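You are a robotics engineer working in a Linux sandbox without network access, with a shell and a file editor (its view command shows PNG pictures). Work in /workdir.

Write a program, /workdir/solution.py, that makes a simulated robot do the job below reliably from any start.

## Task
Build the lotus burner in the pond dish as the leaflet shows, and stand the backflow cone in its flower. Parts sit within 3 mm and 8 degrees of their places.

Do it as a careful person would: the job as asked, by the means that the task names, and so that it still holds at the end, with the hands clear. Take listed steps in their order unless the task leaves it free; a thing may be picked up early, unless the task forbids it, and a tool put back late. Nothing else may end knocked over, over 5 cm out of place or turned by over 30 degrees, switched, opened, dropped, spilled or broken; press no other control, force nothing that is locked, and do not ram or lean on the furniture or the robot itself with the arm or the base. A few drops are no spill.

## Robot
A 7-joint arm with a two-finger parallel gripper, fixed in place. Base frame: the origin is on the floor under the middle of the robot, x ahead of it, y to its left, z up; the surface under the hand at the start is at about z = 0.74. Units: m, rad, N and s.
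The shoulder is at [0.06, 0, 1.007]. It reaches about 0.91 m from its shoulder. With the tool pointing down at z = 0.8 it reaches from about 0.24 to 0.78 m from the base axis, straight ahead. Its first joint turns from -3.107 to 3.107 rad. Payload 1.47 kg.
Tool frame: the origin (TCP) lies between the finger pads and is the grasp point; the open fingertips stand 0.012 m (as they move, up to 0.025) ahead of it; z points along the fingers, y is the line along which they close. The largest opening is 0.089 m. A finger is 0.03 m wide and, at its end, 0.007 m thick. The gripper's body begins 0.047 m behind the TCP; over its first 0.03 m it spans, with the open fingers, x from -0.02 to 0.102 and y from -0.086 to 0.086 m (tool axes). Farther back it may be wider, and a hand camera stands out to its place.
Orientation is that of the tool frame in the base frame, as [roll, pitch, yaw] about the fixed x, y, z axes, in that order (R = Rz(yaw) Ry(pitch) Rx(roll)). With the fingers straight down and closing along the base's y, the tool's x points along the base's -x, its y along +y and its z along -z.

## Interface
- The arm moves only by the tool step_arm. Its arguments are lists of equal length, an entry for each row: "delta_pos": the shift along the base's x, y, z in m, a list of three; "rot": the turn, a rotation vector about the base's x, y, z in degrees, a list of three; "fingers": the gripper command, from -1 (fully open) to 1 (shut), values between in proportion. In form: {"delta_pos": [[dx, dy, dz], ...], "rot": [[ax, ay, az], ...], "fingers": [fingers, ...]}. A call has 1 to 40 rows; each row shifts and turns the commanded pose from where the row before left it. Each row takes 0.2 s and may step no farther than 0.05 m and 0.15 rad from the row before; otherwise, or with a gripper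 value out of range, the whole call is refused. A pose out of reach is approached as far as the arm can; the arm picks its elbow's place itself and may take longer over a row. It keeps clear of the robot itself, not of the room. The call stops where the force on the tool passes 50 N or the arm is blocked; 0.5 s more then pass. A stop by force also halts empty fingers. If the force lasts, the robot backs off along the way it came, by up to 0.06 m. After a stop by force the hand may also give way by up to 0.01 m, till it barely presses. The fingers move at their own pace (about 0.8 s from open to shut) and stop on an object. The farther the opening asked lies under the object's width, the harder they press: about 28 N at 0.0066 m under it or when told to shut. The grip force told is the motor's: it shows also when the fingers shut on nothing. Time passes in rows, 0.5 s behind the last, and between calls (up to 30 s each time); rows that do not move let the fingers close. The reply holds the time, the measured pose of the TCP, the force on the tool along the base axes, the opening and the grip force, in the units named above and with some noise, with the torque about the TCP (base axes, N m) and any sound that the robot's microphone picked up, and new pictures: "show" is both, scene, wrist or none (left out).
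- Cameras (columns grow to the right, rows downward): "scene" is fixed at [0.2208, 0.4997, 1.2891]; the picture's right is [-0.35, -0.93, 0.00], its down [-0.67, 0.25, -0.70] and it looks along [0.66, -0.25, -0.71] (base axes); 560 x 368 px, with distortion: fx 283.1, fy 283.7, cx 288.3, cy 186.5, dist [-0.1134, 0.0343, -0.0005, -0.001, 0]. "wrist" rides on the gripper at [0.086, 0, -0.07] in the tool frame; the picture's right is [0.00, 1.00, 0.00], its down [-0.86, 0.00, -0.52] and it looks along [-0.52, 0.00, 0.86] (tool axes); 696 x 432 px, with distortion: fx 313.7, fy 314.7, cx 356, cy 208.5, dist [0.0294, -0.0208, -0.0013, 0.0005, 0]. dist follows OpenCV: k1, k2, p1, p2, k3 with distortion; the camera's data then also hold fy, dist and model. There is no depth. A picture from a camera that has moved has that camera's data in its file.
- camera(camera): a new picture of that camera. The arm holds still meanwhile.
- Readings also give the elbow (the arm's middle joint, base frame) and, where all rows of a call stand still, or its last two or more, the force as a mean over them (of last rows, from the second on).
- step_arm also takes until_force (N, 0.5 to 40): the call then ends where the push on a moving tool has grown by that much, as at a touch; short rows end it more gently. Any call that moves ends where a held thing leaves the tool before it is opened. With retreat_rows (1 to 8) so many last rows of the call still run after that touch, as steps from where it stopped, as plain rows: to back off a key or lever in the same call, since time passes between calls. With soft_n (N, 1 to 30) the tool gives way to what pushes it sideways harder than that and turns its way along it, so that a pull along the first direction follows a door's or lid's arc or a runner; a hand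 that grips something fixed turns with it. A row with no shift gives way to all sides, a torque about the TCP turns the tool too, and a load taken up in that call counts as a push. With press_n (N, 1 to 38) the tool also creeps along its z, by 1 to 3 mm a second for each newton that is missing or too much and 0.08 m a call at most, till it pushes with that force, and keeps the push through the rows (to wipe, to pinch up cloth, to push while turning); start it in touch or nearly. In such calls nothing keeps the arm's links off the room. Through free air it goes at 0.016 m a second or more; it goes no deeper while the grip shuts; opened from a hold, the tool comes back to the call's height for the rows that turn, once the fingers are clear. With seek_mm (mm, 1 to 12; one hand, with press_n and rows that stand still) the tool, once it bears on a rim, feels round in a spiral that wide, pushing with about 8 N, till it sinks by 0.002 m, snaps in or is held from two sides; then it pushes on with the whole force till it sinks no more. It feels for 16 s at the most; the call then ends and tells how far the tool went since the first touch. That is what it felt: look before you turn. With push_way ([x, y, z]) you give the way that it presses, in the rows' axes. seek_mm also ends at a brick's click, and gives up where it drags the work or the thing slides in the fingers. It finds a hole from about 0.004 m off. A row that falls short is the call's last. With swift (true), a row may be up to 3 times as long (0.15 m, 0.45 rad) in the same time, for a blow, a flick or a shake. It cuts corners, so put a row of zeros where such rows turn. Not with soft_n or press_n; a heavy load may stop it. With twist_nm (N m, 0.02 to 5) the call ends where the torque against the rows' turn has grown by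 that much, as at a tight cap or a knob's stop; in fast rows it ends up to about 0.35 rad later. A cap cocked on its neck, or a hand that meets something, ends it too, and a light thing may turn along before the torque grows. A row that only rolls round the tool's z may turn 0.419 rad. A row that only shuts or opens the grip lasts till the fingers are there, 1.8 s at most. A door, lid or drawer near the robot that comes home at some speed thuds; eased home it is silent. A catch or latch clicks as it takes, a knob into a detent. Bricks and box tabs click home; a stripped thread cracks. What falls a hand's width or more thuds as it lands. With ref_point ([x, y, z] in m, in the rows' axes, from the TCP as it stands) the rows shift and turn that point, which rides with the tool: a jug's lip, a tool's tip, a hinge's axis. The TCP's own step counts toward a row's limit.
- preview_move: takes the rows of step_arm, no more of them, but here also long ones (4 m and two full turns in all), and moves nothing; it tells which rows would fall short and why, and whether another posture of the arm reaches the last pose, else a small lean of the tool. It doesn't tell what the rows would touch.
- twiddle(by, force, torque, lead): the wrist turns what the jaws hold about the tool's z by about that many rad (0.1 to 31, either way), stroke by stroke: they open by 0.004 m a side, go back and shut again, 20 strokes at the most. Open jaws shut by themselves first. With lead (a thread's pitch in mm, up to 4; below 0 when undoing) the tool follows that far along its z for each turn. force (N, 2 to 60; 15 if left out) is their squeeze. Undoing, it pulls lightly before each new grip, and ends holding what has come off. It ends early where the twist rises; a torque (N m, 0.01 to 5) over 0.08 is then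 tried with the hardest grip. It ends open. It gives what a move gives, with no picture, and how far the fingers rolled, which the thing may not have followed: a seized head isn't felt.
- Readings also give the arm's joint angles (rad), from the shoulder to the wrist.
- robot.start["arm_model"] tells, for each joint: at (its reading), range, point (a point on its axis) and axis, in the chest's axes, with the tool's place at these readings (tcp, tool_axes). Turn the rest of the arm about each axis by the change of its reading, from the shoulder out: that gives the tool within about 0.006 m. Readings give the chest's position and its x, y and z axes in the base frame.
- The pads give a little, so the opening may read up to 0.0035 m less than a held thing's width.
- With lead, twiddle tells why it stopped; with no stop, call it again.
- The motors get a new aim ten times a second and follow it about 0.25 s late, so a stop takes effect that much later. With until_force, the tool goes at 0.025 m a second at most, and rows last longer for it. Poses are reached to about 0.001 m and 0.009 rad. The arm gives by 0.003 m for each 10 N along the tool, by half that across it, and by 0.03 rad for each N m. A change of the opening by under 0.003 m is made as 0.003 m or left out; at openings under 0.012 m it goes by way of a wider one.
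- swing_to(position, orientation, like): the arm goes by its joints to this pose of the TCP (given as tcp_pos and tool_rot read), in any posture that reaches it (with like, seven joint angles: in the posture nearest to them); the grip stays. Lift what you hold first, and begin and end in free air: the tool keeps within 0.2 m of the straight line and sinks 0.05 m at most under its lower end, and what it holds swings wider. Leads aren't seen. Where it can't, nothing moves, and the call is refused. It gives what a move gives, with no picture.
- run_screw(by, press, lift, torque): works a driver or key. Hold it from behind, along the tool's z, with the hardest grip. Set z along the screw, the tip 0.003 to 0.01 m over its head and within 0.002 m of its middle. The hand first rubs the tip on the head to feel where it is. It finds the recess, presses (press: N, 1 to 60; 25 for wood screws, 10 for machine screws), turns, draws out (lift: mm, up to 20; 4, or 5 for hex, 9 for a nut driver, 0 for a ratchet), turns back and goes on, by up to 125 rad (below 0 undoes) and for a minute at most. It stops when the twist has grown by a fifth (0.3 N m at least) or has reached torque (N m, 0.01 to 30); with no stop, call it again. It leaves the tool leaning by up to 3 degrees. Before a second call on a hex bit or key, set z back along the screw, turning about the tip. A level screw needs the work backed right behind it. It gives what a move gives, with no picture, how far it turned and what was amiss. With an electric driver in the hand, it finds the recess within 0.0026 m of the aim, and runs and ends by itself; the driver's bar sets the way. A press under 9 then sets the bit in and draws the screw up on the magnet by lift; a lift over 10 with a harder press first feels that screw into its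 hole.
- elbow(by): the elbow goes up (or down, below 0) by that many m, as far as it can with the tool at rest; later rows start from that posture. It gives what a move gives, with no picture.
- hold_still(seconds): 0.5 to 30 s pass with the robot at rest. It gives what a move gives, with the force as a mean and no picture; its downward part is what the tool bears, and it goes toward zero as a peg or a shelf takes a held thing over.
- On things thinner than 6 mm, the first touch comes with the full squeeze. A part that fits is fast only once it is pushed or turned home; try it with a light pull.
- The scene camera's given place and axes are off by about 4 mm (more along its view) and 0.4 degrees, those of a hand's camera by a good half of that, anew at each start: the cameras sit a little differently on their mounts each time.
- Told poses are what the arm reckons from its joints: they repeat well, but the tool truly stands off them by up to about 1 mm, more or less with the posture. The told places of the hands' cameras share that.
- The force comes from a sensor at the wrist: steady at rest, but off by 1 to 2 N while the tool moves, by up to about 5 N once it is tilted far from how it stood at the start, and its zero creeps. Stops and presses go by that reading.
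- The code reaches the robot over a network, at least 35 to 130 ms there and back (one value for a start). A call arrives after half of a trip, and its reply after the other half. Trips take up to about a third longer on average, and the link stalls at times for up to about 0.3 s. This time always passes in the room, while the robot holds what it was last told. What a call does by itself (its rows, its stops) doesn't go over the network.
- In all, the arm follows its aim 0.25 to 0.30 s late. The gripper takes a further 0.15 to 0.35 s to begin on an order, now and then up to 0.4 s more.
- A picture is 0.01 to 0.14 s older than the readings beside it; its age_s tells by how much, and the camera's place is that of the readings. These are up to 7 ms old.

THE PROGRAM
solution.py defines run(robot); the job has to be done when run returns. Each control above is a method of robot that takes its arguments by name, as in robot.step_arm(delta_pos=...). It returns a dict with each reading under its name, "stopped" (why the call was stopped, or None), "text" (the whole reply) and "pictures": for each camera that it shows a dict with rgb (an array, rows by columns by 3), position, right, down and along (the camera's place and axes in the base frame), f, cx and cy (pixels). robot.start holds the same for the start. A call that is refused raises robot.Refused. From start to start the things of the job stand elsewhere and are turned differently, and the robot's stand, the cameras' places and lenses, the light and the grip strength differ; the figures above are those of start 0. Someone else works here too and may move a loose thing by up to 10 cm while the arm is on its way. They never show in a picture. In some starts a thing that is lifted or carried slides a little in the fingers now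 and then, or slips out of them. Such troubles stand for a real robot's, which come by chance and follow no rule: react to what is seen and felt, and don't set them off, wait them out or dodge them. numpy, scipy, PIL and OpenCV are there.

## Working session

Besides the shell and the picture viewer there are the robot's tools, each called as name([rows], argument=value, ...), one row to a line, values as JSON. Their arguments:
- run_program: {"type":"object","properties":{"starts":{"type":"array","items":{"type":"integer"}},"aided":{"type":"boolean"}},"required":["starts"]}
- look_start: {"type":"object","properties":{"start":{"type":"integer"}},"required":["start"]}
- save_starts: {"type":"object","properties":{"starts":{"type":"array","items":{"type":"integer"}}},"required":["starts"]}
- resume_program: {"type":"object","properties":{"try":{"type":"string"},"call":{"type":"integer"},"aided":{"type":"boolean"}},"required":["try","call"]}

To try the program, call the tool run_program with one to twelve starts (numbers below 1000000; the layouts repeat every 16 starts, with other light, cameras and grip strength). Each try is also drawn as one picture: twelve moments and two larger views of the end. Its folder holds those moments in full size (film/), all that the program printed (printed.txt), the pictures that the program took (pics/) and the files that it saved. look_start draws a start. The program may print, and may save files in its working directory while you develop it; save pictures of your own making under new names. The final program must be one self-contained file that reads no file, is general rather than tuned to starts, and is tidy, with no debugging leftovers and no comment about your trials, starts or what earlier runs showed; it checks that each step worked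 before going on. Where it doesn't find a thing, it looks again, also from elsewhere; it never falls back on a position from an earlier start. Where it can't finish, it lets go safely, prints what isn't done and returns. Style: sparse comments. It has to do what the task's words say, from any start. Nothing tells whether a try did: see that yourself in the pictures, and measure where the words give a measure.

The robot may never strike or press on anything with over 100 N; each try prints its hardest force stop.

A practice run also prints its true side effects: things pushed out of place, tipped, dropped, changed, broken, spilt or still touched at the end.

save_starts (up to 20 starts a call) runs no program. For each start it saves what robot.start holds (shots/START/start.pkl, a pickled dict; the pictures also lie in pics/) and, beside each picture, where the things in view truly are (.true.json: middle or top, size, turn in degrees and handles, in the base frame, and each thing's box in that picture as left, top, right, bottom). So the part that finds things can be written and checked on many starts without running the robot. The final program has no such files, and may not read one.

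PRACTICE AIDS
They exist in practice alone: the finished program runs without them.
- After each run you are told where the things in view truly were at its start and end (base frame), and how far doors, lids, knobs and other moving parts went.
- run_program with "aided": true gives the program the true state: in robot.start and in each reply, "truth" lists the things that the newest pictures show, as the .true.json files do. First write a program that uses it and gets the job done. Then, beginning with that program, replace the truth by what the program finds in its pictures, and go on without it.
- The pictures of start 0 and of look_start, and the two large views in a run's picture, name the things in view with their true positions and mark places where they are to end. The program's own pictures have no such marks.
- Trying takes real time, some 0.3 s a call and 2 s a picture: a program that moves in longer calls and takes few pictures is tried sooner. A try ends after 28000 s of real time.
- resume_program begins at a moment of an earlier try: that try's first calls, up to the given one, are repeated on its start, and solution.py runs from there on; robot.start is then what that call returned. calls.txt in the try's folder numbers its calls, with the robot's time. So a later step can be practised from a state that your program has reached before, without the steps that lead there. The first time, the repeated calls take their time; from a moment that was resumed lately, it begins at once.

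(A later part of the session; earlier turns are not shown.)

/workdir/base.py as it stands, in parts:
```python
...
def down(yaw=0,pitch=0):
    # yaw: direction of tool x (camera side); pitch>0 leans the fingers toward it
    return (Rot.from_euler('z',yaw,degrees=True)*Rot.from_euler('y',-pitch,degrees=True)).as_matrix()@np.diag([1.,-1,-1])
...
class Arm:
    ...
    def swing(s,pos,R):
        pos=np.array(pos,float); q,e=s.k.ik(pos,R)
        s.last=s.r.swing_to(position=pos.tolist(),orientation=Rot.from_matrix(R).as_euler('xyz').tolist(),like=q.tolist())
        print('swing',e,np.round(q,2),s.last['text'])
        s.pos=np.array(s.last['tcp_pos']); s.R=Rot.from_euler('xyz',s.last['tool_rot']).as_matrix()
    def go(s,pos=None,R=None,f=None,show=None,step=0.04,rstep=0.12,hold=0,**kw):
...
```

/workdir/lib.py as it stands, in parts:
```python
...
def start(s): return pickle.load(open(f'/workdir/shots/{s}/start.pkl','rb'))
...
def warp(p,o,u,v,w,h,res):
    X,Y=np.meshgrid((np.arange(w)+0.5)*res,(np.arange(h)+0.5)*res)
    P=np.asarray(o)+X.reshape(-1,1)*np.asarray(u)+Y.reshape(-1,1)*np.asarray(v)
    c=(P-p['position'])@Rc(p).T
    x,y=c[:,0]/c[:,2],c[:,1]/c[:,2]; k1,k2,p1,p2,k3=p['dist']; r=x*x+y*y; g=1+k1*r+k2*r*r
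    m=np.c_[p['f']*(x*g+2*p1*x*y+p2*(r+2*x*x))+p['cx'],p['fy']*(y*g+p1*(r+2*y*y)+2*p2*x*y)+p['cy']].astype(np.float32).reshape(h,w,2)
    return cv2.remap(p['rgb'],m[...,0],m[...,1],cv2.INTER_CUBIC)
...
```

View /workdir/tmp/a.png

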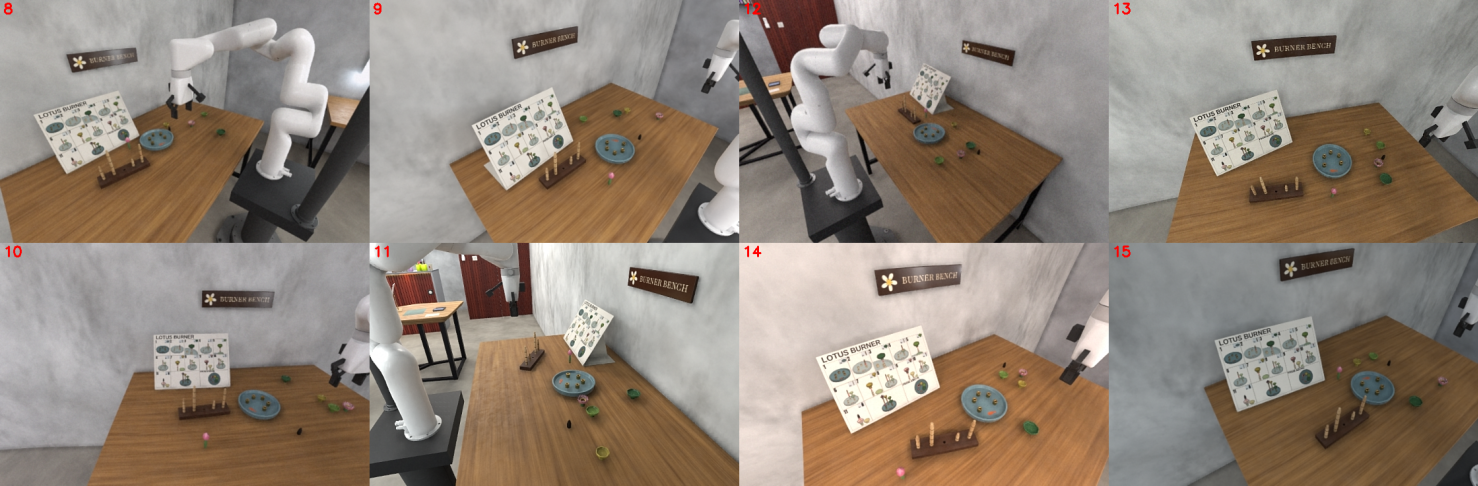

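View /workdir/tmp/b.png

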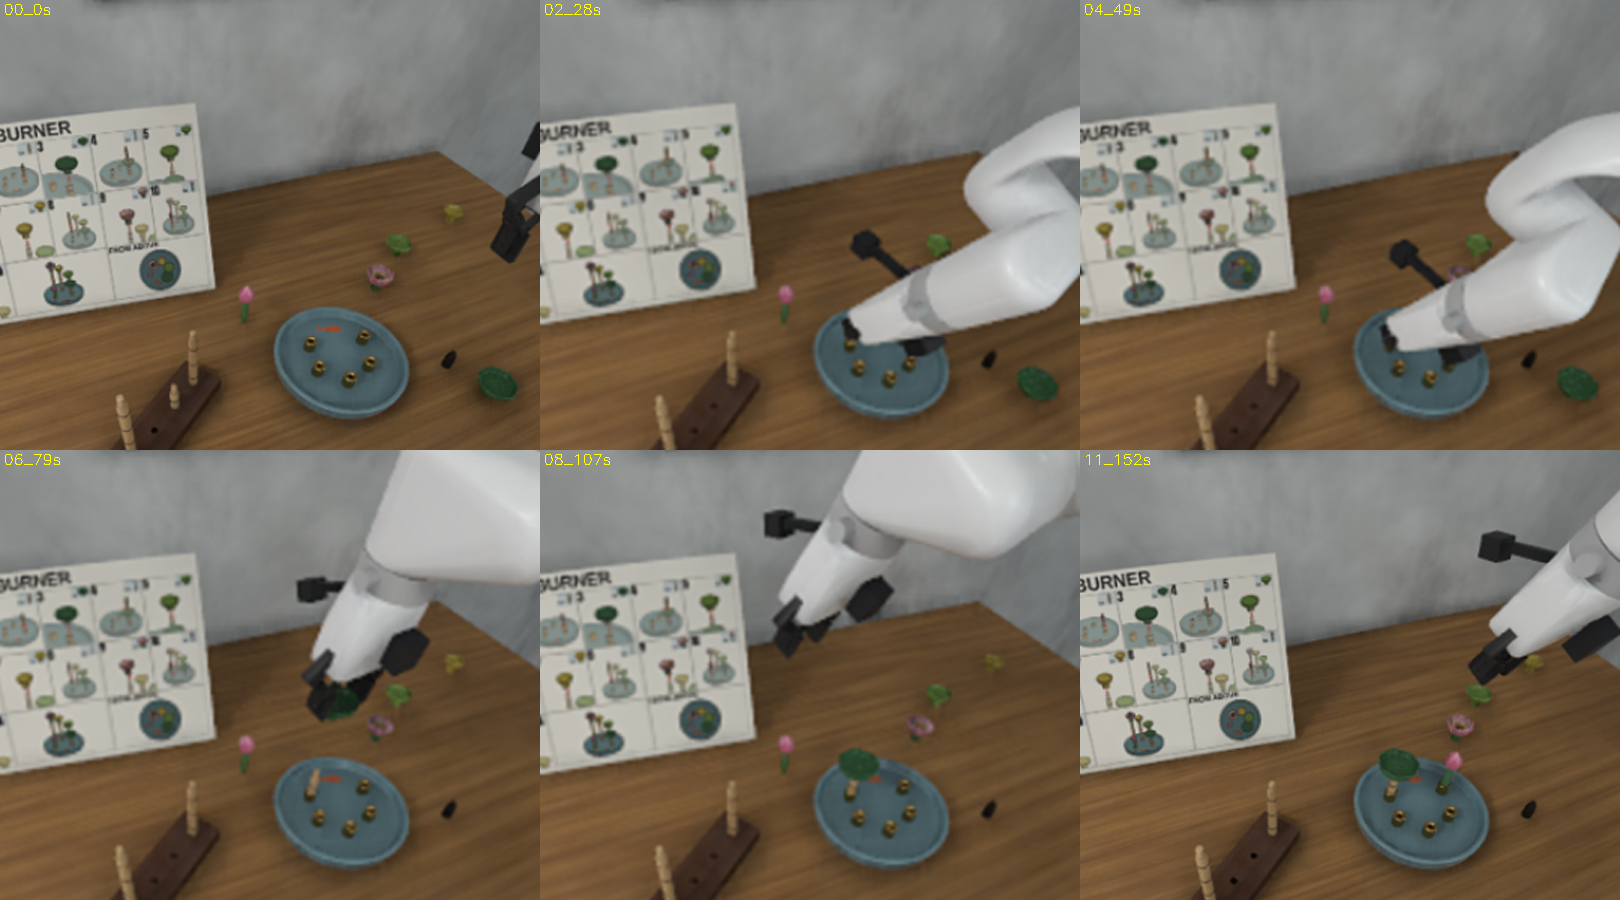

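```bash
cd /workdir; cat > e3.py <<'E'
import pickle
def run(robot):
    a=Arm(robot); p=robot.start['pictures']['scene']
    a.swing([0.45,0.1,1.08],down(0))
    y=p['along']; z=-p['right']; x=np.cross(y,z); print(x)
    out=[]
    c=p['position']+y*0.30+z*0.12
    for R,f in [(np.c_[x,y,z],-1),(np.c_[x,y,z],0.6),(np.c_[y,-x,z],0.6),(np.c_[y,-x,z],-1)]:
        R=Rot.from_matrix(R).as_matrix()
        if not out: a.swing(c,R)
        r=a.go(c,R,f,hold=6,show='scene'); out.append(r)
    pickle.dump(out,open('hand.pkl','wb'))
E
cat base.py e3.py > solution.py
```

```text
(no output)
```

run_program(starts=[0])

```text
start 0: the program ran to its end; ended at 20 s after 6 calls; force stops 0; side effects: none; picture: runs/007_start0/film.png
truly, at the start (base frame, m): pond dish middle [0.53, 0.152, 0.757], turned 91.0 degrees; short stem middle [0.544, 0.402, 0.775], turned -54.0 degrees; large lotus leaf middle [0.402, -0.033, 0.754], turned 168.0 degrees; medium stem middle [0.464, 0.512, 0.79], turned -54.0 degrees; medium lotus leaf middle [0.716, -0.103, 0.754], turned -54.0 degrees; long stem middle [0.57, 0.366, 0.805], turned -54.0 degrees; small lotus leaf middle [0.765, -0.291, 0.754], turned 76.0 degrees; extra long stem middle [0.491, 0.475, 0.82], turned -54.0 degrees; lotus flower middle [0.65, -0.007, 0.758], turned 71.0 degrees; lotus bud middle [0.66, 0.245, 0.78], turned -69.0 degrees; backflow cone middle [0.469, -0.007, 0.757], turned -136.0 degrees
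truly, at the end (base frame, m): pond dish middle [0.53, 0.152, 0.757], turned 91.0 degrees; short stem middle [0.544, 0.402, 0.775], turned -54.0 degrees; medium stem middle [0.464, 0.512, 0.79], turned -54.0 degrees; extra long stem middle [0.491, 0.475, 0.82], turned -54.0 degrees; stem rack middle [0.517, 0.439, 0.75], turned -54.0 degrees
swing 9.173996841266858e-07 [ 0.25 -0.26 -0.    1.99  0.    1.41  0.25] time_s: 3.5
tcp_pos: [0.4498, 0.0997, 1.0806]
tool_rot: [3.14, 0.0, 0.003]
wrist_force: [0.1, -0.1, -0.1]
wrist_torque: [0.01, 0.02, 0.0]
opening: 0.0887
finger_force: 0.1
joint angles: [0.25, -0.257, 0.0, 1.983, 0.0, 1.417, 0.248]
elbow: [0.0369, -0.006, 1.3041]
chest position: [0.0, 0.0001, 1.0071]
chest axes: [[1.0, 0.0, 0.0], [0.0, 1.0, 0.0], [0.0, 0.0, 1.0]]
[ 0.66630323 -0.2530085   0.70150242]
swing 2.0947924749825126e-08 [ 0.73  0.5   0.    2.02 -0.57 -1.03  1.11] time_s: 7.4
tcp_pos: [0.4605, 0.5367, 1.075]
tool_rot: [-1.565, -0.777, -0.365]
wrist_force: [0.9, 0.2, -3.4]
wrist_torque: [0.47, -0.21, 0.16]
opening: 0.0887
finger_force: 0.1
joint angles: [-0.223, 1.443, 1.703, 2.15, 0.218, -0.731, -0.833]
elbow: [0.3538, -0.013, 1.0509]
chest position: [0.0, 0.0001, 1.0071]
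chest axes: [[1.0, -0.0001, 0.0], [0.0001, 1.0, 0.0], [0.0, 0.0, 1.0]]
go [0.4601 0.5372 1.0753] err [-0.8  0.5  0.6] [-0.27  0.13  0.11] stop None F [0.9, 0.5, -3.4] open 0.0887 0.1 q [-0.222, 1.428, 1.703, 2.149, 0.236, -0.731, -0.829]
go [0.4601 0.5372 1.0753] err [-0.8  0.5  0.6] [-0.27  0.13  0.11] stop None F [0.9, 0.0, -3.3] open 0.0184 0.1 q [-0.222, 1.428, 1.703, 2.149, 0.236, -0.731, -0.829]
go [0.4601 0.5372 1.0753] err [0.1 0.7 0. ] [-0.15 -0.03  0.24] stop None F [0.8, 0.1, -3.3] open 0.0184 0.1 q [-0.105, 1.794, 2.002, 2.089, 0.496, -0.848, 0.122]
go [0.4601 0.5372 1.0753] err [0.1 0.7 0. ] [-0.15 -0.03  0.24] stop None F [0.8, 0.2, -3.2] open 0.0887 0.0 q [-0.105, 1.794, 2.002, 2.089, 0.496, -0.848, 0.122]
```

```bash
cd /workdir; python3 -c "
from lib import *
o=pickle.load(open('runs/007_start0/hand.pkl','rb')); ims=[]
for i in [1,2,3]:
    r=o[i]; p=r['pictures']['scene']; R=Rot.from_euler('xyz',r['tool_rot']).as_matrix(); t=np.array(r['tcp_pos'])
    u=R[:,0] if i<2 else R[:,1]; res=0.0005
    im=warp(p,t-u*0.12-R[:,2]*0.32,u,R[:,2],480,720,res)[:,:,::-1]; im=np.ascontiguousarray(np.clip(im*1.6,0,255).astype(np.uint8)); g=im.copy()
    for k in range(0,720,40): cv2.line(g,(0,k),(480,k),(0,255,255),1); cv2.putText(im,str(k//2-320),(0,k),0,0.4,(0,0,255))
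    for k in range(0,480,40): cv2.line(g,(k,0),(k,720),(0,255,255),1); cv2.putText(im,str(k//2-120),(k,715),0,0.4,(0,0,255))
    ims.append(cv2.addWeighted(im,0.75,g,0.25,0))
cv2.imwrite('tmp/a.png',np.hstack(ims))
"
```

```text
(no output)
```

View /workdir/tmp/a.png

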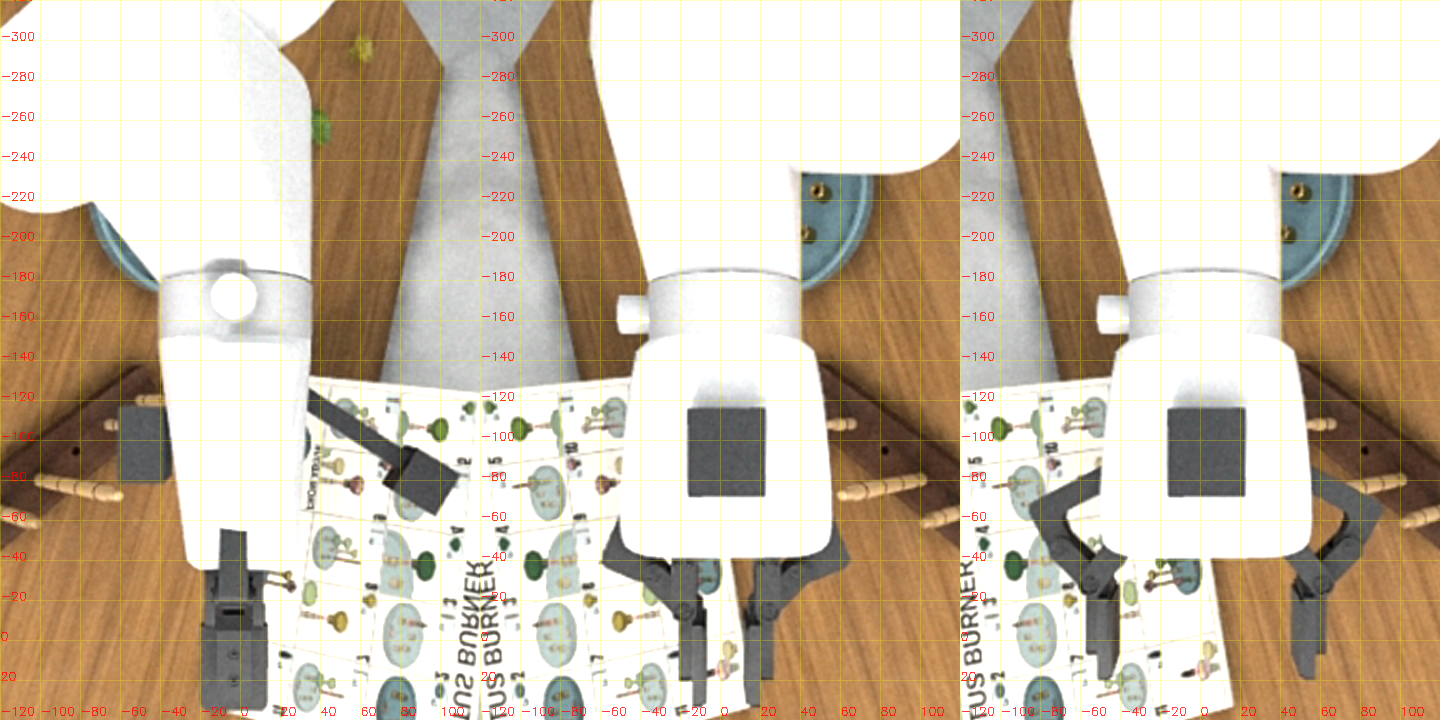

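```bash
cd /workdir
mkdir -p src; cat > src/a_geom.py <<'E'
"""Build the lotus burner in the pond dish and stand the backflow cone in its flower."""
from dataclasses import dataclass, field

import cv2
import numpy as np
from scipy.spatial.transform import Rotation

UP = np.array([0.0, 0.0, 1.0])
FLIP = np.diag([1.0, -1.0, -1.0])
TABLE = 0.74
SHOULDER = np.array([0.06, 0.0, 1.007])
FULL_OPEN = 0.089

SOCKETS = np.array([[29.0, -35.0], [42.3, 7.2], [12.6, 39.8], [-29.8, 28.8], [-51.7, -15.6]]) / 1000
SOCKET_TOP = 0.034
DISH_RADIUS = 0.098
PIN = 0.014
RACK_HALF = np.array([0.115, 0.030])
RACK_TOP = 0.020
RACK_HOLES = np.arange(-2, 3) * 0.045
CONE_SEAT = 0.024


@dataclass
class Kind:
    """A turned part: convex pieces as (radius, height) rings in mm, and how it is gripped."""
    pieces: list
    grip_height: float
    grip_width: float
    pad_spots: list

    def __post_init__(self):
        self.pieces = [np.array(p, float) / 1000 for p in self.pieces]
        self.height = max(p[:, 1].max() for p in self.pieces)
        self.radius = max(p[:, 0].max() for p in self.pieces)


def stem(length):
    pieces = [[(4, 0), (4, 14)], [(6, 14), (6, length - 14)], [(4, length - 14), (4, length)]]
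    return Kind(pieces, (length - 22) / 1000, 0.012, [(0, 0.010), (0.006, 0.008), (-0.006, 0.010), (0.007, 0.004)])


def leaf(radius):
    pieces = [[(9, 0), (9, 17)], [(radius - 4, 17), (radius, 27.5), (radius - 1, 29)]]
    return Kind(pieces, 0.027, (2 * radius - 0.5) / 1000, [(0, 0.010)])


KINDS = {
    "short stem": stem(58),
    "large leaf": leaf(28),
    "medium stem": stem(88),
    "medium leaf": leaf(24),
    "long stem": stem(118),
    "small leaf": leaf(20),
    "extra long stem": stem(148),
    "flower": Kind([[(8.8, 0), (8.8, 17)], [(12, 17), (18.5, 24), (21.5, 33), (19, 36)]], 0.031, 0.042, [(0, 0.010)]),
    "bud": Kind([[(4, 0), (4, 14)], [(5, 14), (5, 52)], [(6, 52), (11, 62), (9, 72), (1, 81)]], 0.063, 0.021, [(0, 0.012)]),
    "cone": Kind([[(7.5, 0), (7.5, 17), (5.5, 26), (1, 34)]], 0.019, 0.015, [(0, 0.004), (-0.006, 0.004), (-0.009, 0.002)]),
}

# The leaflet's steps: each part, and the socket or the part that takes it.
STEPS = [("short stem", 0), ("large leaf", "short stem"), ("medium stem", 1), ("medium leaf", "medium stem"),
         ("long stem", 2), ("small leaf", "long stem"), ("extra long stem", 3), ("flower", "extra long stem"),
         ("bud", 4), ("cone", "flower")]


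def unit(v):
    return v / np.linalg.norm(v, axis=-1, keepdims=True)


def wrap(a):
    return (a + np.pi) % (2 * np.pi) - np.pi


def turn(vector):
    return Rotation.from_rotvec(vector).as_matrix()


def turn_between(a, b):
    return Rotation.from_matrix(b @ a.T).as_rotvec()


def angle_between(a, b):
    return np.arccos(np.clip(a @ b, -1, 1))


def frame_of(axis):
    """The smallest turn that takes the vertical to this axis."""
    side = np.cross(UP, axis)
    if np.linalg.norm(side) < 1e-9:
        return np.eye(3) if axis[2] > 0 else FLIP
    return turn(unit(side) * angle_between(UP, axis))


def azimuth(p):
    return np.arctan2(p[..., 1] - SHOULDER[1], p[..., 0] - SHOULDER[0])


def hand_frame(yaw, lean):
    """Fingers down, the camera on the side of yaw, the fingertips leaning that way."""
    return turn(UP * yaw) @ turn([0, -lean, 0]) @ FLIP


def ring(radius, z, n):
    a = np.arange(n) * 2 * np.pi / n
    return np.c_[radius * np.cos(a), radius * np.sin(a), np.full(n, z)]


@dataclass
class Pose:
    """Where a turned part is: the middle of its foot and the way its axis points."""
    foot: np.ndarray
    axis: np.ndarray = field(default_factory=UP.copy)

    def at(self, height):
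        return self.foot + self.axis * height

    def tilt(self):
        return angle_between(self.axis, UP)

    def out_of(self, pos, rot):
        return Pose(pos + rot @ self.foot, rot @ self.axis)

    def into(self, pos, rot):
        return Pose(rot.T @ (self.foot - pos), rot.T @ self.axis)


@dataclass
class Flat:
    """Where the dish, the rack or the leaflet stands on the table."""
    centre: np.ndarray
    yaw: float

    def place(self, points):
        return np.asarray(points, float) @ turn(UP * self.yaw).T + self.centre


def fingertip(opening):
    """How far the fingertips stand ahead of the TCP."""
    return np.sqrt(0.055 ** 2 - (opening / 2 - 0.009) ** 2) - 0.0297


def hand_boxes(opening):
    """The hand as boxes in the tool frame: their middles and half sizes."""
    w, tip = opening / 2, fingertip(opening)
    spans = [(-0.026, 0.026, -0.053, 0.053, -0.085, -0.046), (-0.038, 0.038, -0.055, 0.055, -0.19, -0.085),
             (-0.059, -0.03, -0.018, 0.018, -0.127, -0.085), (0.072, 0.113, -0.018, 0.018, -0.103, -0.066),
             (0.03, 0.08, -0.008, 0.008, -0.135, -0.085), (-0.05, 0.05, -0.05, 0.05, -0.30, -0.19)]
    for y0, y1, z0, z1, x in [(w, w + 0.007, tip - 0.012, tip, 0.016), (w, w + 0.013, tip - 0.040, tip - 0.012, 0.016),
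                              (w, w + 0.030, tip - 0.052, tip - 0.040, 0.016), (w, w + 0.050, tip - 0.09, tip - 0.052, 0.014)]:
        spans += [(-x, x, y0, y1, z0, z1), (-x, x, -y1, -y0, z0, z1)]
    spans = np.array(spans).reshape(-1, 3, 2)
    return spans.mean(2), np.diff(spans, axis=2)[..., 0] / 2


def part_balls(kind, pose):
    """Balls (x, y, z, radius) that fill out a part's surface."""
    balls = []
    for piece in kind.pieces:
        for z in np.linspace(piece[0, 1], piece[-1, 1], 2 + int(np.ptp(piece[:, 1]) / 0.007)):
            r = np.interp(z, piece[:, 1], piece[:, 0])
            if r > 0.008:
                points = ring(r - 0.001, z, int(r / 0.0013))
                balls.append(np.c_[points, np.full(len(points), 0.001)])
            else:
                balls.append([[0, 0, np.clip(z, r / 2, kind.height - r / 2), r]])
    balls = np.vstack(balls)
    balls[:, :3] = balls[:, :3] @ frame_of(pose.axis).T + pose.foot
    return balls


def grid_balls(origin, u, v, spacing, radius):
    s, t = np.meshgrid(*[np.linspace(0, 1, 2 + int(np.linalg.norm(e) / spacing)) for e in (u, v)])
    points = origin + s.reshape(-1, 1) * u + t.reshape(-1, 1) * v
    return np.c_[points, np.full(len(points), radius)]


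def clearance(pos, rot, opening, balls):
    """The gap between the hand and the balls or the table, for a batch of tool poses."""
    middles, halves = hand_boxes(opening)
    heights = pos[:, None, 2] + rot[:, 2] @ middles.T - np.abs(rot[:, 2]) @ halves.T
    gap = heights.min(1) - TABLE
    for i in range(len(pos)):
        local = (balls[:, :3] - pos[i]) @ rot[i]
        near = (np.abs(local - [0.02, 0, -0.13]) < [0.14, 0.14, 0.21]).all(1)
        if near.any():
            over = np.abs(local[near, None] - middles) - halves
            apart = np.linalg.norm(np.maximum(over, 0), axis=2) + np.minimum(over.max(2), 0)
            gap[i] = min(gap[i], (apart.min(1) - balls[near, 3]).min())
    return gap


class Kinematics:
    def __init__(self, start):
        model, chest = start["arm_model"], np.array(start["chest axes"]).T
        origin = np.array(start["chest position"])
        self.zero = np.array(model["at"])
        self.limits = np.array(model["range"])
        self.points = np.array(model["point"]) @ chest.T + origin
        self.axes = unit(np.array(model["axis"]) @ chest.T)
        self.tcp = chest @ model["tcp"] + origin
        self.tool = chest @ np.array(model["tool_axes"]).T

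    def forward(self, q):
        rot, shift = np.tile(np.eye(3), (len(q), 1, 1)), np.zeros((len(q), 3))
        points, axes = [], []
        for i in range(7):
            points.append(rot @ self.points[i] + shift)
            axes.append(rot @ self.axes[i])
            rot = rot @ turn(np.outer(q[:, i] - self.zero[i], self.axes[i]))
            shift = points[-1] - rot @ self.points[i]
        return rot @ self.tcp + shift, rot @ self.tool, np.stack(points, 1), np.stack(axes, 1)

    def solve(self, pos, rot):
        """Elbow-up joint angles for a batch of tool poses, and how far each falls short."""
        q = np.tile([0, 0.4, 0, 1.6, 0, 1.0, 0], (len(pos), 1))
        q[:, 0] = azimuth(pos)
        q[:, 6] = np.clip(wrap(q[:, 0] - pose_angles(rot)[:, 0]), -2.9, 2.9)
        free = [0, 1, 3, 4, 5, 6]
        for _ in range(30):
            at, facing, points, axes = self.forward(q)
            twist = Rotation.from_matrix(rot @ facing.transpose(0, 2, 1)).as_rotvec()
            error = np.c_[pos - at, 0.3 * twist]
            jac = np.concatenate([np.cross(axes, at[:, None] - points), 0.3 * axes], 2)[:, free]
            step = np.linalg.solve(jac @ jac.transpose(0, 2, 1) + 1e-4 * np.eye(6), jac @ error[..., None])[..., 0]
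            q[:, free] += step * np.minimum(1, 0.4 / (np.abs(step).max(1, keepdims=True) + 1e-9))
            q = np.clip(q, self.limits[:, 0], self.limits[:, 1])
        return q, np.linalg.norm(error, axis=1)

    def strain(self, pos, rot):
        """0 for an easy pose, more near the arm's limits, infinite out of reach."""
        q, short = self.solve(pos, rot)
        cost = (np.maximum(0, np.abs(q[:, 6]) - 2.0) * 2 + np.maximum(0, 0.4 - np.abs(q[:, 5])) * 4
                + np.maximum(0, 1.0 - q[:, 3]) * 3 + np.maximum(0, q[:, 3] - 2.8) * 4 + (q[:, 5] < 0) * 0.5)
        cost[(short > 0.001) | (np.abs(q[:, 6]) > 2.75) | (q[:, 3] < 0.6) | (q[:, 3] > 3.05) | (q[:, 5] < -1.55)] = np.inf
        return cost


def pose_angles(rot):
    """Tool frames as a yaw and, after it, a tilt about a level axis: (yaw, tilt x, tilt y)."""
    rot = (rot @ FLIP).reshape(-1, 3, 3)
    quat = Rotation.from_matrix(rot).as_quat()
    yaw = wrap(2 * np.arctan2(quat[:, 2], quat[:, 3]))
    tilt = Rotation.from_matrix(turn(np.outer(-yaw, UP)) @ rot).as_rotvec()
    return np.c_[yaw, tilt[:, :2]]


def blend(pos0, rot0, pos1, rot1, shares):
    """Poses along a straight move; the wrist turns the way that keeps it off its end stop."""
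    a, b = pose_angles(rot0)[0], pose_angles(rot1)[0]
    a[0], b[0] = wrap(a[0] - azimuth(pos0)), wrap(b[0] - azimuth(pos1))
    pos = pos0 + np.outer(shares, pos1 - pos0)
    angles = a + np.outer(shares, b - a)
    yaws = turn(np.outer(angles[:, 0] + azimuth(pos), UP))
    return pos, yaws @ turn(np.c_[angles[:, 1:], np.zeros(len(pos))]) @ FLIP
E
cat > aided.py <<'E'

import pickle
NAMES={'large lotus leaf':'large leaf','medium lotus leaf':'medium leaf','small lotus leaf':'small leaf','lotus flower':'flower','lotus bud':'bud','backflow cone':'cone'}
class A:
    def __init__(s,robot):
        s.r=robot; s.kin=Kinematics(robot.start); s.take(robot.start); s.sync(); s.f=-1; s.parts={}; s.rack=s.dish=s.leaflet=None; s.log=[]; s.T={}; s.held=None
        s.upd(robot.start)
    def take(s,r):
        s.last=r; s.at=np.array(r['tcp_pos']); s.facing=Rotation.from_euler('xyz',r['tool_rot']).as_matrix()
    def sync(s): s.pos,s.rot=s.at.copy(),s.facing.copy()
    def upd(s,r):
        for t in r.get('truth',[]):
            n=NAMES.get(t['name'],t['name']); c=np.array(t['centre']); y=np.radians(t['yaw'])
            if n in s.T and n!=s.held and np.linalg.norm(c-s.T[n]['centre'])>0.002: print('MOVED',n,s.T[n]['centre'],s.T[n]['yaw'],'->',c,t['yaw'],t['tilt'],'t',r['time_s'])
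            s.T[n]=t
            if n in KINDS: s.parts[n]=Pose(np.r_[c[:2],t['foot_top_z'][0]])
            elif n=='pond dish': s.dish=Flat(np.r_[c[:2],TABLE],y)
            elif n=='stem rack': s.rack=Flat(np.r_[c[:2],TABLE],y)
            elif n=='leaflet': s.leaflet=Flat(c,y)
    def pic(s,tag):
        r=s.r.camera(camera='wrist'); s.upd(r); p=dict(r['pictures']['wrist']); p['png']=cv2.imencode('.png',p.pop('rgb')[:,:,::-1])[1]
        s.log.append(dict(tag=tag,pic=p,truth=r['truth'],pos=s.at,rot=s.facing,opening=s.last['opening'],held=s.held))
        if s.held:
            t=s.T[s.held]; print('  inhand',tag,np.round(1000*(np.array(t['centre'])-s.at)@s.facing,1),'dz',round(1000*(t['centre'][2]-s.at[2]),1),'tilt',t['tilt'],'open',s.last['opening'],'t',r['time_s'])
    def rows(s,poses,hold=1,**kw):
        dp=[];dr=[]; p,R=s.pos,s.rot
        for q,Q in poses: dp.append((q-p).tolist()); dr.append(np.degrees(turn_between(R,Q)).tolist()); p,R=q,Q
        dp+=[[0,0,0]]*hold; dr+=[[0,0,0]]*hold
        for i in range(0,len(dp),40):
            r=s.r.step_arm(delta_pos=dp[i:i+40],rot=dr[i:i+40],fingers=[s.f]*len(dp[i:i+40]),**kw); s.take(r)
            extra=[l for l in r['text'].split('\n') if not l.startswith(('time_s','tcp_pos','tool_rot','wrist_','opening','finger_f','joint','elbow','chest','mean force','truth'))]
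            if extra: print('   text',extra,'t',r['time_s'],'at',r['tcp_pos'],'open',r['opening'],'F',r['wrist_force'])
            if r['stopped'] or 'out of reach' in r['text']: s.sync(); return False
        s.pos,s.rot=p,R
        return True
    def seg(s,p0,R0,p1,R1,step=0.035):
        P,Q=blend(p0,R0,p1,R1,np.linspace(0,1,11))
        ang=sum(np.linalg.norm(turn_between(Q[i],Q[i+1])) for i in range(10))
        n=int(max(1,np.ceil(np.linalg.norm(p1-p0)/step),np.ceil(ang/0.12)))
        return list(zip(*blend(p0,R0,p1,R1,np.arange(1,n+1)/n)))
    def move(s,p,R=None,step=0.035,**kw): return s.rows(s.seg(s.pos,s.rot,p,s.rot if R is None else R,step),**kw)
    def settle(s,p):
        for i in range(3):
            e=p-s.at
            if np.abs(e).max()<0.0004: break
            s.rows([(s.pos+e,s.rot)],hold=2)
    def grip(s,w):
        s.f=1 if w is None else float(np.clip(1-2*w/FULL_OPEN,-1,1)); s.rows([],hold=1)
    def balls(s,skip=None):
        b=[part_balls(KINDS[n],p) for n,p in s.parts.items() if n!=skip]
        d=s.dish; b.append(np.c_[d.place(ring(DISH_RADIUS-0.004,0.024,70)),np.full(70,0.004)])
        for k in SOCKETS: b.append(np.c_[d.place(ring(0.007,SOCKET_TOP-0.002,8)+np.r_[k,0]),np.full(8,0.002)])
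        if s.rack: 
            c=s.rack.place([[-.113,-.028,.018],[.113,-.028,.018],[-.113,.028,.018]]); b.append(grid_balls(c[0],c[1]-c[0],c[2]-c[0],0.012,0.002))
        if s.leaflet:
            c=s.leaflet.place([[-.21,-.075,-.13],[.21,-.075,-.13],[-.21,.075,.13]]); b.append(grid_balls(c[0],c[1]-c[0],c[2]-c[0],0.02,0.008))
        return np.vstack(b)
    def travel(s,p,R,w):
        B=s.balls(s.held); H=max(p[2],s.pos[2])
        for k in range(15):
            a,b=np.r_[s.pos[:2],H],np.r_[p[:2],H]; P,Q=map(np.array,zip(*s.seg(a,s.rot,b,R,0.015)))
            g=clearance(P,Q,w,B)
            if s.held:
                hb=part_balls(KINDS[s.held],s.inhand)
                for i in range(len(P)):
                    W=hb[:,:3]@Q[i].T+P[i]; g[i]=min(g[i],(np.linalg.norm(W[:,None]-B[:,:3],axis=2)-hb[:,3:]-B[:,3]).min())
            if g.min()>0.012: break
            H+=0.02
        return s.rows((s.seg(s.pos,s.rot,a,s.rot) if H>s.pos[2]+1e-4 else [])+s.seg(a,s.rot,b,R)+(s.seg(b,R,p,R) if H>p[2]+1e-4 else []),hold=2)
    def plan(s,name,src,dst):
        k=KINDS[name]; B=s.balls(name); best=None; yaws=np.radians(np.arange(-150,151,15)); C=[]
        for lean in np.radians([0,10,20,30,40,50]):
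            for gx,d in k.pad_spots:
                g=np.array([gx,0,fingertip(k.grip_width)-d]); C.append((lean,g))
        res=[]
        for pose,opn in [(src,0.014),(dst,0.006)]:
            R=np.array([hand_frame(y+azimuth(pose.foot),l) for l,g in C for y in yaws]); G=np.repeat([g for l,g in C],len(yaws),0)
            P=pose.at(k.grip_height)-np.einsum('nij,nj->ni',R,G)
            st=np.maximum(s.kin.strain(P,R),s.kin.strain(P+UP*0.06,R)); gap=np.full(len(P),-1.); ok=np.isfinite(st)
            gap[ok]=np.min([clearance(P[ok]+UP*h,R[ok],k.grip_width+opn,B) for h in [0,0.025,0.05,0.08]],0)
            cost=st+40*np.maximum(0,0.006-gap)/0.006+4*np.maximum(0,0.015-gap)/0.015+np.tile(np.abs(yaws),len(C))*0.3
            cost=cost.reshape(len(C),-1); j=cost.argmin(1); i=np.arange(len(C))*len(yaws)+j
            res.append((cost.min(1),P[i],R[i],gap[i],yaws[j]))
        tot=res[0][0]+res[1][0]+np.array([l*3+abs(g[0])*100+(fingertip(k.grip_width)-g[2]<0.005)*1 for l,g in C]); i=tot.argmin()
        print('PLAN',name,'lean',round(np.degrees(C[i][0])),'g',np.round(C[i][1]*1000),'yaws',np.degrees([res[0][4][i],res[1][4][i]]).round(),'gaps',np.round([res[0][3][i]*1000,res[1][3][i]*1000],1),'cost',round(tot[i],1))
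        return res[0][1][i],res[0][2][i],res[1][2][i]
    def target(s,name,on):
        if isinstance(on,int): return Pose(s.dish.place(np.r_[SOCKETS[on],SOCKET_TOP-PIN]))
        return Pose(s.parts[on].at(CONE_SEAT if name=='cone' else KINDS[on].height-PIN))
    def job(s,name,on):
        k=KINDS[name]; w=k.grip_width
        for tries in range(4):
            src=s.parts[name]; p,R,R1=s.plan(name,src,s.target(name,on))
            s.f=1-2*min(w+0.03,0.089)/FULL_OPEN
            s.travel(p+UP*0.07,R,w+0.03); s.pic('pre '+name)
            if np.linalg.norm(s.parts[name].foot-src.foot)<0.003: break
        if s.T[name]['tilt']>20: print('LYING',name,s.T[name]); return False
        s.f=1-2*(w+0.014)/FULL_OPEN
        s.move(p+UP*0.03,hold=3); s.move(p,until_force=4,step=0.01); s.settle(p); s.grip(None)
        s.held=name; s.inhand=src.into(s.at,s.facing); s.pic('grip '+name)
        if s.last['opening']<w-0.006: print('MISSED',name); s.held=None; return s.job(name,on)
        s.move(s.pos+UP*0.02,step=0.007,hold=0)
        def aim(up):
            return s.target(name,on).foot+UP*up-R1@s.inhand.foot
        s.travel(aim(0.045),R1,w); s.pic('hover '+name)
        if s.last['opening']<w-0.006:
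            s.held=None; print('LOST',name); s.grip(0.089); s.move(np.r_[s.pos[:2],1.0]); s.pic('lost '+name); s.survey(); print('   now',s.T[name])
            return s.job(name,on) if s.T[name]['tilt']<20 else False
        t=s.T[name]; d=np.array(t['centre'])-s.inhand.out_of(s.at,s.facing).at(k.height/2)
        if np.linalg.norm(d)>0.002: print('SLID',name,np.round(d*1000,1),t['tilt']); s.inhand.foot=s.inhand.foot+d@s.facing
        s.move(aim(0.02),hold=2); s.settle(aim(0.02)); s.pic('near '+name)
        goal=aim(0); s.move(s.pos-UP*0.026,step=0.002,until_force=4)
        print('  depth',np.round(1000*(s.at-goal),1),s.last['wrist_force'])
        s.held=None; s.grip(w+0.006); s.move(s.pos+UP*0.06,step=0.015,hold=2); s.pic('post '+name)
        t=s.T[name]; print('  result',name,np.round(1000*(s.parts[name].foot-s.target(name,on).foot),1),t['tilt'])
        return True
    def survey(s):
        s.f=-1
        for x,y,yaw in [(0.52,0.38,0.3),(0.55,0.05,0),(0.52,-0.25,-0.3)]:
            s.move(np.array([x,y,1.06]),hand_frame(yaw,0.65),hold=2); s.pic('survey')
def run(robot):
    s=A(robot)
    s.r.step_arm(delta_pos=[[0,0,(1.08-s.pos[2])/3]]*3,rot=[[0,0,0]]*3,fingers=[-1]*3)
    p=np.array([0.45,np.clip(s.pos[1],-0.2,0.2),1.08]); R=hand_frame(azimuth(p),0); q=s.kin.solve(p[None],R[None])[0][0]
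    s.take(robot.swing_to(position=p.tolist(),orientation=Rotation.from_matrix(R).as_euler('xyz').tolist(),like=q.tolist())); s.sync(); print('posture',s.last['joint angles'])
    try:
        s.survey()
        for name,on in STEPS:
            if not s.job(name,on): break
        s.move(np.r_[s.pos[:2],1.06]); print('end posture',s.last['joint angles'])
    finally:
        pickle.dump(s.log,open('log.pkl','wb'))
E
cat src/a_geom.py aided.py > solution.py
```

```text
(no output)
```

run_program(starts=[0], aided=true)

```text
start 0: the program crashed; ended at 32 s after 17 calls; force stops 0; side effects: lotus stem is still touched; picture: runs/008_start0/film.png
truly, at the start (base frame, m): pond dish middle [0.53, 0.152, 0.757], turned 91.0 degrees; short stem middle [0.544, 0.402, 0.775], turned -54.0 degrees; large lotus leaf middle [0.402, -0.033, 0.754], turned 168.0 degrees; medium stem middle [0.464, 0.512, 0.79], turned -54.0 degrees; medium lotus leaf middle [0.716, -0.103, 0.754], turned -54.0 degrees; long stem middle [0.57, 0.366, 0.805], turned -54.0 degrees; small lotus leaf middle [0.765, -0.291, 0.754], turned 76.0 degrees; extra long stem middle [0.491, 0.475, 0.82], turned -54.0 degrees; lotus flower middle [0.65, -0.007, 0.758], turned 71.0 degrees; lotus bud middle [0.66, 0.245, 0.78], turned -69.0 degrees; backflow cone middle [0.469, -0.007, 0.757], turned -136.0 degrees
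truly, at the end (base frame, m): pond dish middle [0.53, 0.152, 0.757], turned 91.0 degrees; short stem middle [0.543, 0.402, 0.775], turned -54.0 degrees; large lotus leaf middle [0.402, -0.033, 0.754], turned 168.0 degrees; medium stem middle [0.464, 0.512, 0.79], turned -54.0 degrees; medium lotus leaf middle [0.716, -0.103, 0.754], turned -54.0 degrees; long stem middle [0.57, 0.366, 0.805], turned -54.0 degrees; extra long stem middle [0.491, 0.475, 0.82], turned -54.0 degrees; lotus flower middle [0.65, -0.007, 0.758], turned 71.0 degrees; backflow cone middle [0.469, -0.007, 0.757], turned -136.0 degrees; stem rack middle [0.517, 0.439, 0.75], turned -54.0 degrees; leaflet middle [0.87, 0.453, 0.873], turned -98.0 degrees
posture [-0.037, -0.297, -0.007, 2.019, -0.002, 1.421, 0.002]
PLAN short stem lean 0 g [ 6.  0. 17.] yaws [-75.   0.] gaps [14.1 14.1] cost 1.5
Traceback (most recent call last):
  File "solution.py", line 384, in run
    if not s.job(name,on): break
           ~~~~~^^^^^^^^^
  File "solution.py", line 355, in job
    s.held=name; s.inhand=src.into(s.at,s.facing); s.pic('grip '+name)
                                                   ~~~~~^^^^^^^^^^^^^^
  File "solution.py", line 279, in pic
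    t=s.T[s.held]; print('  inhand',tag,np.round(1000*(np.array(t['centre'])-s.at)@s.facing,1),'dz',round(1000*(t['centre'][2]-s.at[2]),1),'tilt',t['tilt'],'open',s.last['opening'],'t',r['time_s'])
                                                                                                                                                                                         ~^^^^^^^^^^
KeyError: 'time_s'
```

```bash
cd /workdir; sed -i "s/'t',r\['time_s'\])$/'t',s.last['time_s'])/" aided.py; cat src/a_geom.py aided.py > solution.py
```

```text
(no output)
```

run_program(starts=[0], aided=true)

```text
start 0: the program ran to its end; ended at 329 s after 209 calls; force stops 0; side effects: none; picture: runs/009_start0/film.png
truly, at the start (base frame, m): pond dish middle [0.53, 0.152, 0.757], turned 91.0 degrees; short stem middle [0.544, 0.402, 0.775], turned -54.0 degrees; large lotus leaf middle [0.402, -0.033, 0.754], turned 168.0 degrees; medium stem middle [0.464, 0.512, 0.79], turned -54.0 degrees; medium lotus leaf middle [0.716, -0.103, 0.754], turned -54.0 degrees; long stem middle [0.57, 0.366, 0.805], turned -54.0 degrees; small lotus leaf middle [0.765, -0.291, 0.754], turned 76.0 degrees; extra long stem middle [0.491, 0.475, 0.82], turned -54.0 degrees; lotus flower middle [0.65, -0.007, 0.758], turned 71.0 degrees; lotus bud middle [0.66, 0.245, 0.78], turned -69.0 degrees; backflow cone middle [0.469, -0.007, 0.757], turned -136.0 degrees
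truly, at the end (base frame, m): pond dish middle [0.53, 0.152, 0.757], turned 91.0 degrees; short stem middle [0.566, 0.183, 0.789], turned -6.0 degrees; large lotus leaf middle [0.566, 0.183, 0.818], turned -167.0 degrees; medium stem middle [0.522, 0.195, 0.804], turned -38.0 degrees; medium lotus leaf middle [0.523, 0.195, 0.848], turned -23.0 degrees; long stem middle [0.49, 0.164, 0.819], turned -54.0 degrees; small lotus leaf middle [0.49, 0.164, 0.878], turned 120.0 degrees; extra long stem middle [0.502, 0.121, 0.834], turned 3.0 degrees; lotus flower middle [0.503, 0.121, 0.912], turned 88.0 degrees; lotus bud middle [0.547, 0.1, 0.8], turned 131.0 degrees; backflow cone middle [0.503, 0.121, 0.933], turned -119.0 degrees; stem rack middle [0.517, 0.439, 0.75], turned -54.0 degrees
 open 0.0121 t 224.5
   text ["stopped in row 14: the force on the tool changed by as much as was asked; the commanded pose now lies on the row's line, as far along as the tool got"] t 228.0 at [0.5036, 0.1157, 0.9035] open 0.0121 F [0.8, -0.3, 0.5]
  depth [ 0.8  0.1 -0.1] [0.8, -0.3, 0.5]
MOVED extra long stem [0.502, 0.121, 0.854] 3.0 -> [0.502 0.121 0.834] 3.0 1 t 231.3
  result extra long stem [ 0.3 -0.7  0. ] 1
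PLAN flower lean 0 g [ 0.  0. 14.] yaws [0. 0.] gaps [23.1 21.8] cost 0.0
  inhand grip flower [-0.2  0.3 27.1] dz -27.1 tilt 0 open 0.0416 t 244.1
  inhand hover flower [-0.4  0.5 27. ] dz -27.0 tilt 1 open 0.0416 t 249.1
  inhand near flower [-0.8 -0.1 26.9] dz -26.9 tilt 1 open 0.0416 t 254.4
   text ["stopped in row 14: the force on the tool changed by as much as was asked; the commanded pose now lies on the row's line, as far along as the tool got"] t 258.0 at [0.5028, 0.1215, 0.939] open 0.0416 F [0.1, -0.4, 0.5]
  depth [ 0.5  0.2 -0.1] [0.1, -0.4, 0.5]
MOVED flower [0.502, 0.121, 0.933] 88.0 -> [0.503 0.121 0.912] 88.0 0 t 261.2
  result flower [1. 0. 0.] 0
PLAN bud lean 40 g [ 0.  0. 13.] yaws [-75. 135.] gaps [20.5 15.4] cost 4.5
  inhand grip bud [-13.7   0.2  30.1] dz -31.9 tilt 0 open 0.0212 t 271.7
  inhand hover bud [-14.5  -0.1  30.8] dz -32.9 tilt 1 open 0.0212 t 281.8
  inhand near bud [-14.9  -0.3  30.8] dz -33.2 tilt 1 open 0.0212 t 287.2
   text ["stopped in row 13: the force on the tool changed by as much as was asked; the commanded pose now lies on the row's line, as far along as the tool got"] t 290.5 at [0.5546, 0.0955, 0.8331] open 0.0212 F [1.5, 0.9, 1.0]
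  depth [ 0.8 -0.   0.2] [1.5, 0.9, 1.0]
MOVED bud [0.546, 0.1, 0.82] 131.0 -> [0.547 0.1   0.8  ] 131.0 0 t 293.9
  result bud [ 0.5 -0.6  0. ] 0
PLAN cone lean 0 g [-9.  0. 23.] yaws [0. 0.] gaps [17.3  4. ] cost 18.2
  inhand grip cone [-9.1  0.3 25.4] dz -25.4 tilt 0 open 0.0131 t 310.4
  inhand hover cone [-9.4  0.7 25.5] dz -25.5 tilt 0 open 0.0131 t 314.9
  inhand near cone [-9.5  0.6 25. ] dz -25.0 tilt 0 open 0.0131 t 320.2
   text ["stopped in row 15: the force on the tool changed by as much as was asked; the commanded pose now lies on the row's line, as far along as the tool got"] t 323.9 at [0.5122, 0.1234, 0.958] open 0.0131 F [0.2, -0.3, 0.8]
  depth [ 0.6 -0.3 -2.4] [0.2, -0.3, 0.8]
MOVED cone [0.502, 0.12, 0.955] -119.0 -> [0.503 0.121 0.933] -119.0 0 t 327.3
  result cone [ 0.  0. -2.] 0
end posture [-1.847, 0.063, 2.143, 1.81, -0.051, 1.37, 0.037]
```

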